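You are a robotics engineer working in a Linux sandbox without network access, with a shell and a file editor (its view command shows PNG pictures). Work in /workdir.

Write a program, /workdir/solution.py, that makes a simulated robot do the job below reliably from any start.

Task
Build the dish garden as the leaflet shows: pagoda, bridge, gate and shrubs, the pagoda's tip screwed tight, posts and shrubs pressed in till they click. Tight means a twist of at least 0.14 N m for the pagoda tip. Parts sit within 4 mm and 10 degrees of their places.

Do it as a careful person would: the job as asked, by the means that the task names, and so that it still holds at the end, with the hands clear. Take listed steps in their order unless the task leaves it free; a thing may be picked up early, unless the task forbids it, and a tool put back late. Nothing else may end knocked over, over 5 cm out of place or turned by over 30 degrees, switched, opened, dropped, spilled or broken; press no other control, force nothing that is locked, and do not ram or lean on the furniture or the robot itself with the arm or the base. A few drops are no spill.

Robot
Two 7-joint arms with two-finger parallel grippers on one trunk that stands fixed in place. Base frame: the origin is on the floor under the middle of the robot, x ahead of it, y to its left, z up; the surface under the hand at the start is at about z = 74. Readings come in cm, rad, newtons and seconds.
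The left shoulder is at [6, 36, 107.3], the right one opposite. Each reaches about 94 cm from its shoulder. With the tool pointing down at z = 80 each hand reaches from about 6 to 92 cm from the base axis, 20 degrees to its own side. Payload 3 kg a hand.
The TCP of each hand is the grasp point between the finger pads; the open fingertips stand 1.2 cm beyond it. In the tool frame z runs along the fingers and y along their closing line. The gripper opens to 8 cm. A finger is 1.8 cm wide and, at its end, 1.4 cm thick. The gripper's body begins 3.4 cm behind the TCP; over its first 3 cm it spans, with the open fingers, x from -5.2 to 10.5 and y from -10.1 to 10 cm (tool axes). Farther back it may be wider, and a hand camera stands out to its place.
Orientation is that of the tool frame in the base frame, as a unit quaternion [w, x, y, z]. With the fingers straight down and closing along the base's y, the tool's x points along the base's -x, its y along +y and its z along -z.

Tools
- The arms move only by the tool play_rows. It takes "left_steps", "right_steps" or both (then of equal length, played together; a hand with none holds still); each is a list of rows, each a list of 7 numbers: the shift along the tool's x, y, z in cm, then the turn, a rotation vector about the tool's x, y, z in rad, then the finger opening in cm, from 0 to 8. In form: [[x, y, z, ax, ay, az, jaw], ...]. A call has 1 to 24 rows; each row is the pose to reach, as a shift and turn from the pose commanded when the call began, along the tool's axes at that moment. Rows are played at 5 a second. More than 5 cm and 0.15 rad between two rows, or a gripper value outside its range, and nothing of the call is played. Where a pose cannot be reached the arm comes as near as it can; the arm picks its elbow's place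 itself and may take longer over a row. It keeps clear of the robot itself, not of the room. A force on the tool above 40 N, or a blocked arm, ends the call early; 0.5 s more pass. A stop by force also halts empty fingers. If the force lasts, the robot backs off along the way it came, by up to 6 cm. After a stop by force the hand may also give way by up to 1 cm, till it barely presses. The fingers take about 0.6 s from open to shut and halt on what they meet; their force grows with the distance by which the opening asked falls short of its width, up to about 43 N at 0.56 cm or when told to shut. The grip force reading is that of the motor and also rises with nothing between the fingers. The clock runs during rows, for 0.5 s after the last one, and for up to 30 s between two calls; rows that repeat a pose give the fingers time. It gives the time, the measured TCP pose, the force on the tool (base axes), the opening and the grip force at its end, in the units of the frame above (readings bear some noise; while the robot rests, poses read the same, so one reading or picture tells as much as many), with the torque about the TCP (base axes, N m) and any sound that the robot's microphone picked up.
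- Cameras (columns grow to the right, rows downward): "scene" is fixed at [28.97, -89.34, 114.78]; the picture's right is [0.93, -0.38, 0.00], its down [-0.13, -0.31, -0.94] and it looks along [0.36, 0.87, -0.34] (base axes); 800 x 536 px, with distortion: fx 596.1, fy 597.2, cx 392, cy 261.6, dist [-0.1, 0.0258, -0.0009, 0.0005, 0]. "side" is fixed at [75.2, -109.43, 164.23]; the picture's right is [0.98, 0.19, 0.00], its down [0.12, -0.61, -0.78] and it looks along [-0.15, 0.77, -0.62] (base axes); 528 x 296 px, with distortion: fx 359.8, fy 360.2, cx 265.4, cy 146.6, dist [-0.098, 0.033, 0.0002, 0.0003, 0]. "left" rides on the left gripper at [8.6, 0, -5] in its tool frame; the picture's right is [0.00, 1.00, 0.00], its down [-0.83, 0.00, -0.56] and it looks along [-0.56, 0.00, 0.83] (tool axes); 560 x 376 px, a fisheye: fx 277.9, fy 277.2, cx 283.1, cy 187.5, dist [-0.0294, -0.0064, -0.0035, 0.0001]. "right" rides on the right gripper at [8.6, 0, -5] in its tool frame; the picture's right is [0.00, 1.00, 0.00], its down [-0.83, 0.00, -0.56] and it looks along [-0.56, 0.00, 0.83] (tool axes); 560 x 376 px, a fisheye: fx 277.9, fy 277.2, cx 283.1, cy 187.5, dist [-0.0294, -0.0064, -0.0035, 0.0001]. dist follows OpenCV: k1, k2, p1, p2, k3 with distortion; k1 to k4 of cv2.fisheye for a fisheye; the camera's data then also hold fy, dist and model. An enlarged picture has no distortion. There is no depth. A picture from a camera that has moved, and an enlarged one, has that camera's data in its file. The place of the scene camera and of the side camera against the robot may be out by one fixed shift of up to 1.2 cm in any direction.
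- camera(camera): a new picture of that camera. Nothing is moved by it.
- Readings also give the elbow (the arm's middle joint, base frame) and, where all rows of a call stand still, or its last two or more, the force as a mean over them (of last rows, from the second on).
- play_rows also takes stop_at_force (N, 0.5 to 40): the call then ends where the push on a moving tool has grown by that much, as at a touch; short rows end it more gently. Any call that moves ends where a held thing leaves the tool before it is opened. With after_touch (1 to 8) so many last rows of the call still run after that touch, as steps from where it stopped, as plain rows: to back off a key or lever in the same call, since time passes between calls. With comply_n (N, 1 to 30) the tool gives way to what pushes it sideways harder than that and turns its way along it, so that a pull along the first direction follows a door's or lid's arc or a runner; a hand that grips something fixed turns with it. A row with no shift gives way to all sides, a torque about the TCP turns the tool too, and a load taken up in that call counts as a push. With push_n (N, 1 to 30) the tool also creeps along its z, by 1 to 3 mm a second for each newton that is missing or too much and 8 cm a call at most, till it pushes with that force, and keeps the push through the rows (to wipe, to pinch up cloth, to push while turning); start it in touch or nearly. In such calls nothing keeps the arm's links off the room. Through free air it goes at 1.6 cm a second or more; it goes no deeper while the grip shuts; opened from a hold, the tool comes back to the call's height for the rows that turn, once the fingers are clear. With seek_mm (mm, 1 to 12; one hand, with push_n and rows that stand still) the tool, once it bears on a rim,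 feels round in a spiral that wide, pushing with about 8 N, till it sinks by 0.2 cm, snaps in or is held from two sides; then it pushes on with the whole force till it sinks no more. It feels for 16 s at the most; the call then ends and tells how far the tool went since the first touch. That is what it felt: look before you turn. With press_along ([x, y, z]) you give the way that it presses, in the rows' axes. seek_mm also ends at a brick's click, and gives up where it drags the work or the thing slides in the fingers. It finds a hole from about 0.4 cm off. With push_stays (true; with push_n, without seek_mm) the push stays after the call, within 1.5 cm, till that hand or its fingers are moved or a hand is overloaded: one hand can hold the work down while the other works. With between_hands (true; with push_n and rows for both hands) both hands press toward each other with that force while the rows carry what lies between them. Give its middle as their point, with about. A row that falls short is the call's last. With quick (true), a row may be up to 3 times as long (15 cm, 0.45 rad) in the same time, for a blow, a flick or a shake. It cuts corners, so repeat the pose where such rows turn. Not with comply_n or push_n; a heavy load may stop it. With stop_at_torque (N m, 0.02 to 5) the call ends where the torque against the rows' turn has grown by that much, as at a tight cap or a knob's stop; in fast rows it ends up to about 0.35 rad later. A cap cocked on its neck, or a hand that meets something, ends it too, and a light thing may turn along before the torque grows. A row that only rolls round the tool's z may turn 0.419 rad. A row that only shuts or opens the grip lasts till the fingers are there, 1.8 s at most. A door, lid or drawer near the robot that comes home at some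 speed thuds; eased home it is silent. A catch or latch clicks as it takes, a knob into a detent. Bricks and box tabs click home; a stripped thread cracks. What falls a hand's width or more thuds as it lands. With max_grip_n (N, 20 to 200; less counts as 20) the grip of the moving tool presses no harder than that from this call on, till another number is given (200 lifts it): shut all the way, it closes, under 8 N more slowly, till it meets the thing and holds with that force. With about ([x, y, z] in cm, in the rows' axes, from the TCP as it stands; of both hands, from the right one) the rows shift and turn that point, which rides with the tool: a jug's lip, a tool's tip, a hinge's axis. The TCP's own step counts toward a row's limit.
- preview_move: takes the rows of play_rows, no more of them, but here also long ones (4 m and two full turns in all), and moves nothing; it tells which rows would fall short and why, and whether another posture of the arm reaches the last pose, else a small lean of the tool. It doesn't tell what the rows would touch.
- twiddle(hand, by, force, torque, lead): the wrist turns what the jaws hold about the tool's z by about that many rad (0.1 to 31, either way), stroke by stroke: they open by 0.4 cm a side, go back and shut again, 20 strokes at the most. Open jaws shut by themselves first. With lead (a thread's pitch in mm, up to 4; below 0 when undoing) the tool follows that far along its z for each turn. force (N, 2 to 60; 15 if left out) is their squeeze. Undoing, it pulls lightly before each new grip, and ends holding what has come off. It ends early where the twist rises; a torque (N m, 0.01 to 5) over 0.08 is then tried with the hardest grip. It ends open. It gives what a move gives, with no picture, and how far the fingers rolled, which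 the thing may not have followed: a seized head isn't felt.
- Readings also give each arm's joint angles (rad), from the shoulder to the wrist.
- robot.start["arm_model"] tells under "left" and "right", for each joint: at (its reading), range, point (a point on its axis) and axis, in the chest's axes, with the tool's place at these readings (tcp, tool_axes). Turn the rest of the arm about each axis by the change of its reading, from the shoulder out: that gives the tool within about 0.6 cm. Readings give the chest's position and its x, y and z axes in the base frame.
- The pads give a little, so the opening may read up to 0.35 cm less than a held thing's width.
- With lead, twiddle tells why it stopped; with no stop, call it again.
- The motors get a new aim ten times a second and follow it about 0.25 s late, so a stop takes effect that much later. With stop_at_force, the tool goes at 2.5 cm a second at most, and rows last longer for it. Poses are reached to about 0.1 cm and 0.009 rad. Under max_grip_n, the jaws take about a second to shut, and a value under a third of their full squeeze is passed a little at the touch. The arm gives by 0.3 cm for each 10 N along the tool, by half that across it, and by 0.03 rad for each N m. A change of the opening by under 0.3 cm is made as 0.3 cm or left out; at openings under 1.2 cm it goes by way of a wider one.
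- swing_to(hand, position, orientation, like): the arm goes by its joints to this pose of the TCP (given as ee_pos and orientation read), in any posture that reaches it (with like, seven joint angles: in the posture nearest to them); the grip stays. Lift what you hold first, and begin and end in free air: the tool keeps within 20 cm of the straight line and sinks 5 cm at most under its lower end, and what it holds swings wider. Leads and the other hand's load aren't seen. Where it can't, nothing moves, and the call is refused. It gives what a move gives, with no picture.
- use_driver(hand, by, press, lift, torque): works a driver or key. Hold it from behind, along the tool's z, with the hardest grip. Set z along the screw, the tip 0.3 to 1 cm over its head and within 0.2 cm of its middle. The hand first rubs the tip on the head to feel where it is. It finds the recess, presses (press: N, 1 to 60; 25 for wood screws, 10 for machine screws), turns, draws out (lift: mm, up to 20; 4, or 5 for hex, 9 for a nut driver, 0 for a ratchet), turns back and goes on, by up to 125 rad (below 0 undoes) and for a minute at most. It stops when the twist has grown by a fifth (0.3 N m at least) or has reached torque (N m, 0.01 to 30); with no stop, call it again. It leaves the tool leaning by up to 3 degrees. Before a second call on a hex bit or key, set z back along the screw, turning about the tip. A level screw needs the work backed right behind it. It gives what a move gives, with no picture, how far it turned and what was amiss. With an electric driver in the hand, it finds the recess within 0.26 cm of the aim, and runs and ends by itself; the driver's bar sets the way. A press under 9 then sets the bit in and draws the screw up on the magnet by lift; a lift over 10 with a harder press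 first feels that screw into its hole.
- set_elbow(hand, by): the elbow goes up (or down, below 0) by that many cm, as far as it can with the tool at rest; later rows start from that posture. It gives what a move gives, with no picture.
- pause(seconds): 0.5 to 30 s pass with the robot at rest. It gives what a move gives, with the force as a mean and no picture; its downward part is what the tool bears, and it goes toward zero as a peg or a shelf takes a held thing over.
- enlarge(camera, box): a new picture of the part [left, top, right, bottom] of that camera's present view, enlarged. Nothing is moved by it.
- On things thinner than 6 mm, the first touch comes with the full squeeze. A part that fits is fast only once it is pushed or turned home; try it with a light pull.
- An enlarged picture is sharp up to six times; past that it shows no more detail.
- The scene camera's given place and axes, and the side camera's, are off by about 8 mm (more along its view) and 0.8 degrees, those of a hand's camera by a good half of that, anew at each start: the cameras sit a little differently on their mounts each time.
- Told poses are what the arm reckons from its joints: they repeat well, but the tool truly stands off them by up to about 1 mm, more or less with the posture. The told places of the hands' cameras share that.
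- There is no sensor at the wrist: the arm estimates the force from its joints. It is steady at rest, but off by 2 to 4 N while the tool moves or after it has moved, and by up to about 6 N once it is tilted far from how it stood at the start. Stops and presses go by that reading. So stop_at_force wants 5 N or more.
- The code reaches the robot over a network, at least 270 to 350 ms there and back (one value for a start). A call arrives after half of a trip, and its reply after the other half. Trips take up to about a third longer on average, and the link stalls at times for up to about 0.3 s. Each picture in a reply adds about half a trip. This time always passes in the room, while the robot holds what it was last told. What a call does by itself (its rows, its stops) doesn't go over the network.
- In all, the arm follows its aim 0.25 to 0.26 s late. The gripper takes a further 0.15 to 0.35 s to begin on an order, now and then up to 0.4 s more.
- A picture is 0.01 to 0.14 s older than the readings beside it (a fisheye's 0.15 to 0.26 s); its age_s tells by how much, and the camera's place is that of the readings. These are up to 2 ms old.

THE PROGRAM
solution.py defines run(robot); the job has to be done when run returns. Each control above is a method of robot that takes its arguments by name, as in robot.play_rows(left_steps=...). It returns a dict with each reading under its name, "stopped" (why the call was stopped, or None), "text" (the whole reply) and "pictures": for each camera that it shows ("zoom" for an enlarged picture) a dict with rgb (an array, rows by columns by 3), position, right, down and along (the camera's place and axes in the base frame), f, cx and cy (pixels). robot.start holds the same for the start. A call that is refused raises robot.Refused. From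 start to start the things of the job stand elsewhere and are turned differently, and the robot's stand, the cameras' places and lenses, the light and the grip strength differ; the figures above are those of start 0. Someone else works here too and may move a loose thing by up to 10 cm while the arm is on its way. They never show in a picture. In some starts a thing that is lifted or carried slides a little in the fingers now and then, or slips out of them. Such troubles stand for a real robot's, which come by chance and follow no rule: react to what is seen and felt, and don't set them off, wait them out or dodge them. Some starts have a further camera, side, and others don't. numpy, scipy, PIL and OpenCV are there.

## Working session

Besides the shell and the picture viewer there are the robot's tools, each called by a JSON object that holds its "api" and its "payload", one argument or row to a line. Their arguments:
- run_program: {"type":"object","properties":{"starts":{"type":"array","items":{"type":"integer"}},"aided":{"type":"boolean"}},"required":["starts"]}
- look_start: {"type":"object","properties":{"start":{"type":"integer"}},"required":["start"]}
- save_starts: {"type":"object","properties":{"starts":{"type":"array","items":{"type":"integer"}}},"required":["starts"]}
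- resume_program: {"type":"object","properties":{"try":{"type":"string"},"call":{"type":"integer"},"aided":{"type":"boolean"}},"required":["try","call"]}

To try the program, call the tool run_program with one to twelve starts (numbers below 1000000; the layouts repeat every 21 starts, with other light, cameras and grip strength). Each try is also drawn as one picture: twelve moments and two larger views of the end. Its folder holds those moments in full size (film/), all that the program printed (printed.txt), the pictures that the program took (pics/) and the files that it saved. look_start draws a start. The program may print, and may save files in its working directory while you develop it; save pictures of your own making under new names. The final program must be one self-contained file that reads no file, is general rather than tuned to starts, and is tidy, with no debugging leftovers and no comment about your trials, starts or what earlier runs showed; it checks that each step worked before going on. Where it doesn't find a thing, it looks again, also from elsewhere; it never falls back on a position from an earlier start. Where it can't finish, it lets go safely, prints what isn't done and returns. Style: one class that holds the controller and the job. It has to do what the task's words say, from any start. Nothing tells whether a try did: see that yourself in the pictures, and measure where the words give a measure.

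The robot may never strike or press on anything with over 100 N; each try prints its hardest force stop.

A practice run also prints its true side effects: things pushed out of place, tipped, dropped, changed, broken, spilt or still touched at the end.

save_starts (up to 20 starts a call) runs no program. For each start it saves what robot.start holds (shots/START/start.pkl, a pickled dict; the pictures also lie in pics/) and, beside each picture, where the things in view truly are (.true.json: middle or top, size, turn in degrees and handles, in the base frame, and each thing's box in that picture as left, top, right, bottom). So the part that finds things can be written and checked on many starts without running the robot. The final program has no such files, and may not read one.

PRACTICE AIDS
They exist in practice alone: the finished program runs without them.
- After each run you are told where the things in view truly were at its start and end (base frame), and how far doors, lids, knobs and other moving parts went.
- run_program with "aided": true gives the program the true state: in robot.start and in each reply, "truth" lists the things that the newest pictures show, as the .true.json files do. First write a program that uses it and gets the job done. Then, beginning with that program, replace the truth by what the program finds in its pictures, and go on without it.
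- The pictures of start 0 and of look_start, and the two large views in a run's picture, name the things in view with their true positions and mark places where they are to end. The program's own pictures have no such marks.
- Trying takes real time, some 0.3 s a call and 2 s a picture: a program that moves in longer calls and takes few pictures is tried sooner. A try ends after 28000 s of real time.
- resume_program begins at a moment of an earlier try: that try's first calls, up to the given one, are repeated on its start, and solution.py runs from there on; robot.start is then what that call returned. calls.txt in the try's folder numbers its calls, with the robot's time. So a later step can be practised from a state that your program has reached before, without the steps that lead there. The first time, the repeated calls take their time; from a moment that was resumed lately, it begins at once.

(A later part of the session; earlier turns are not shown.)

View /workdir/v/last066.png

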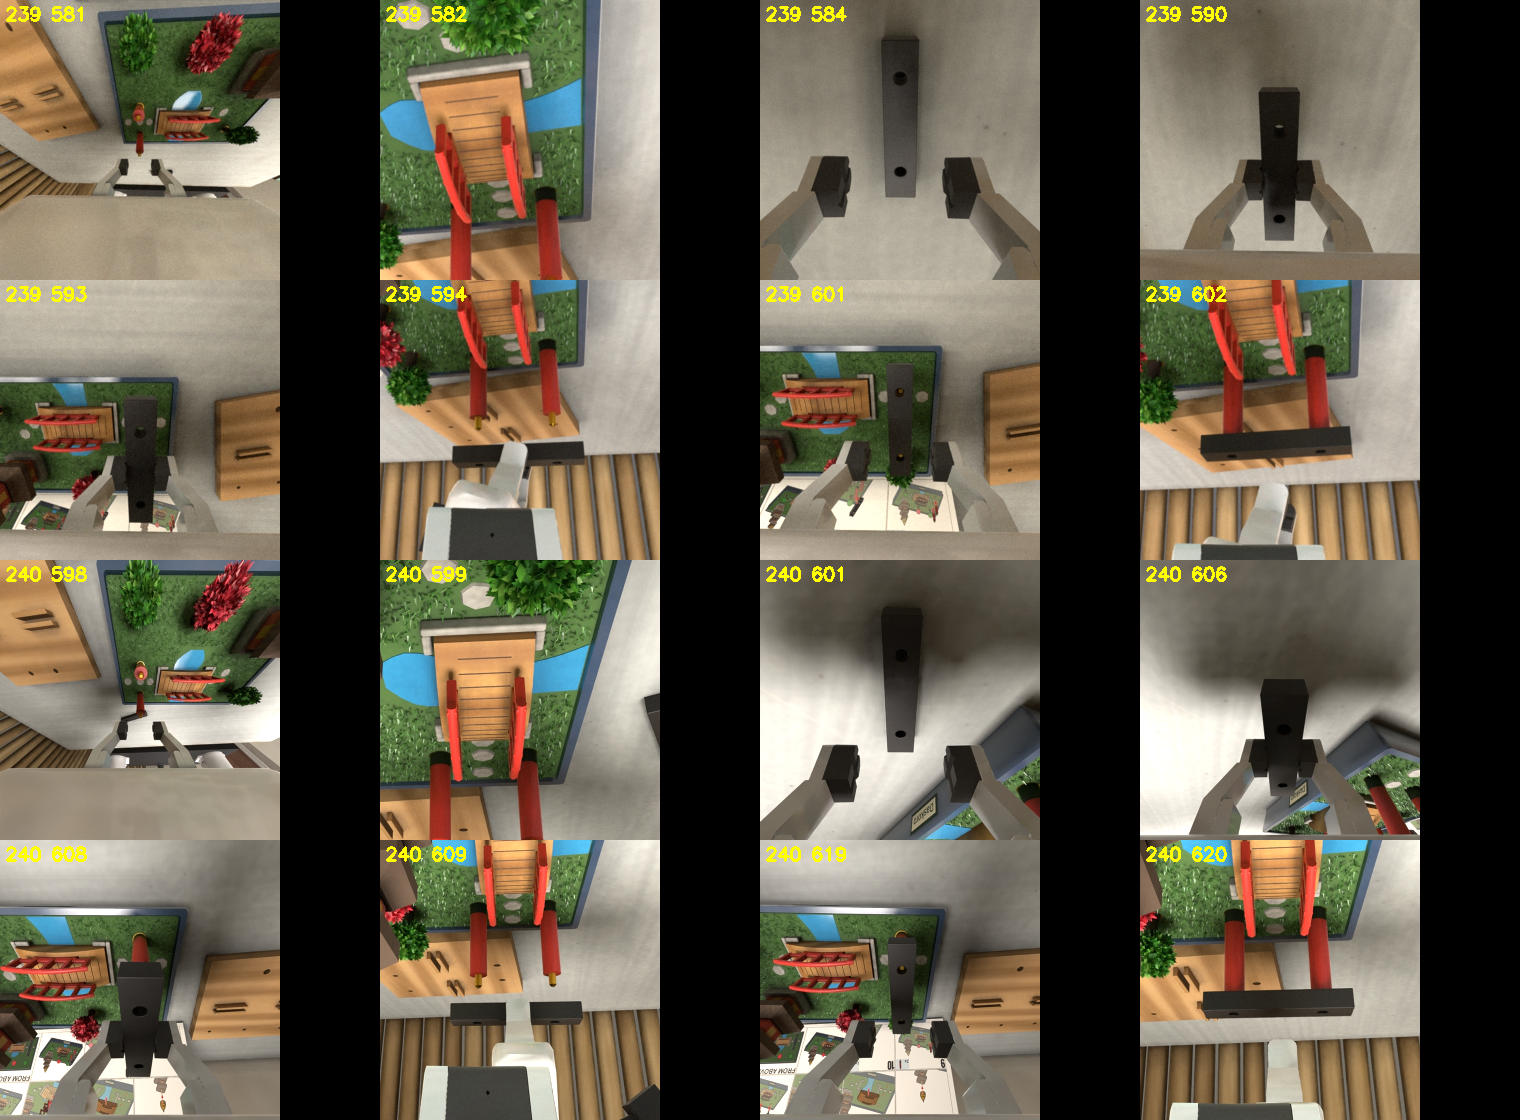

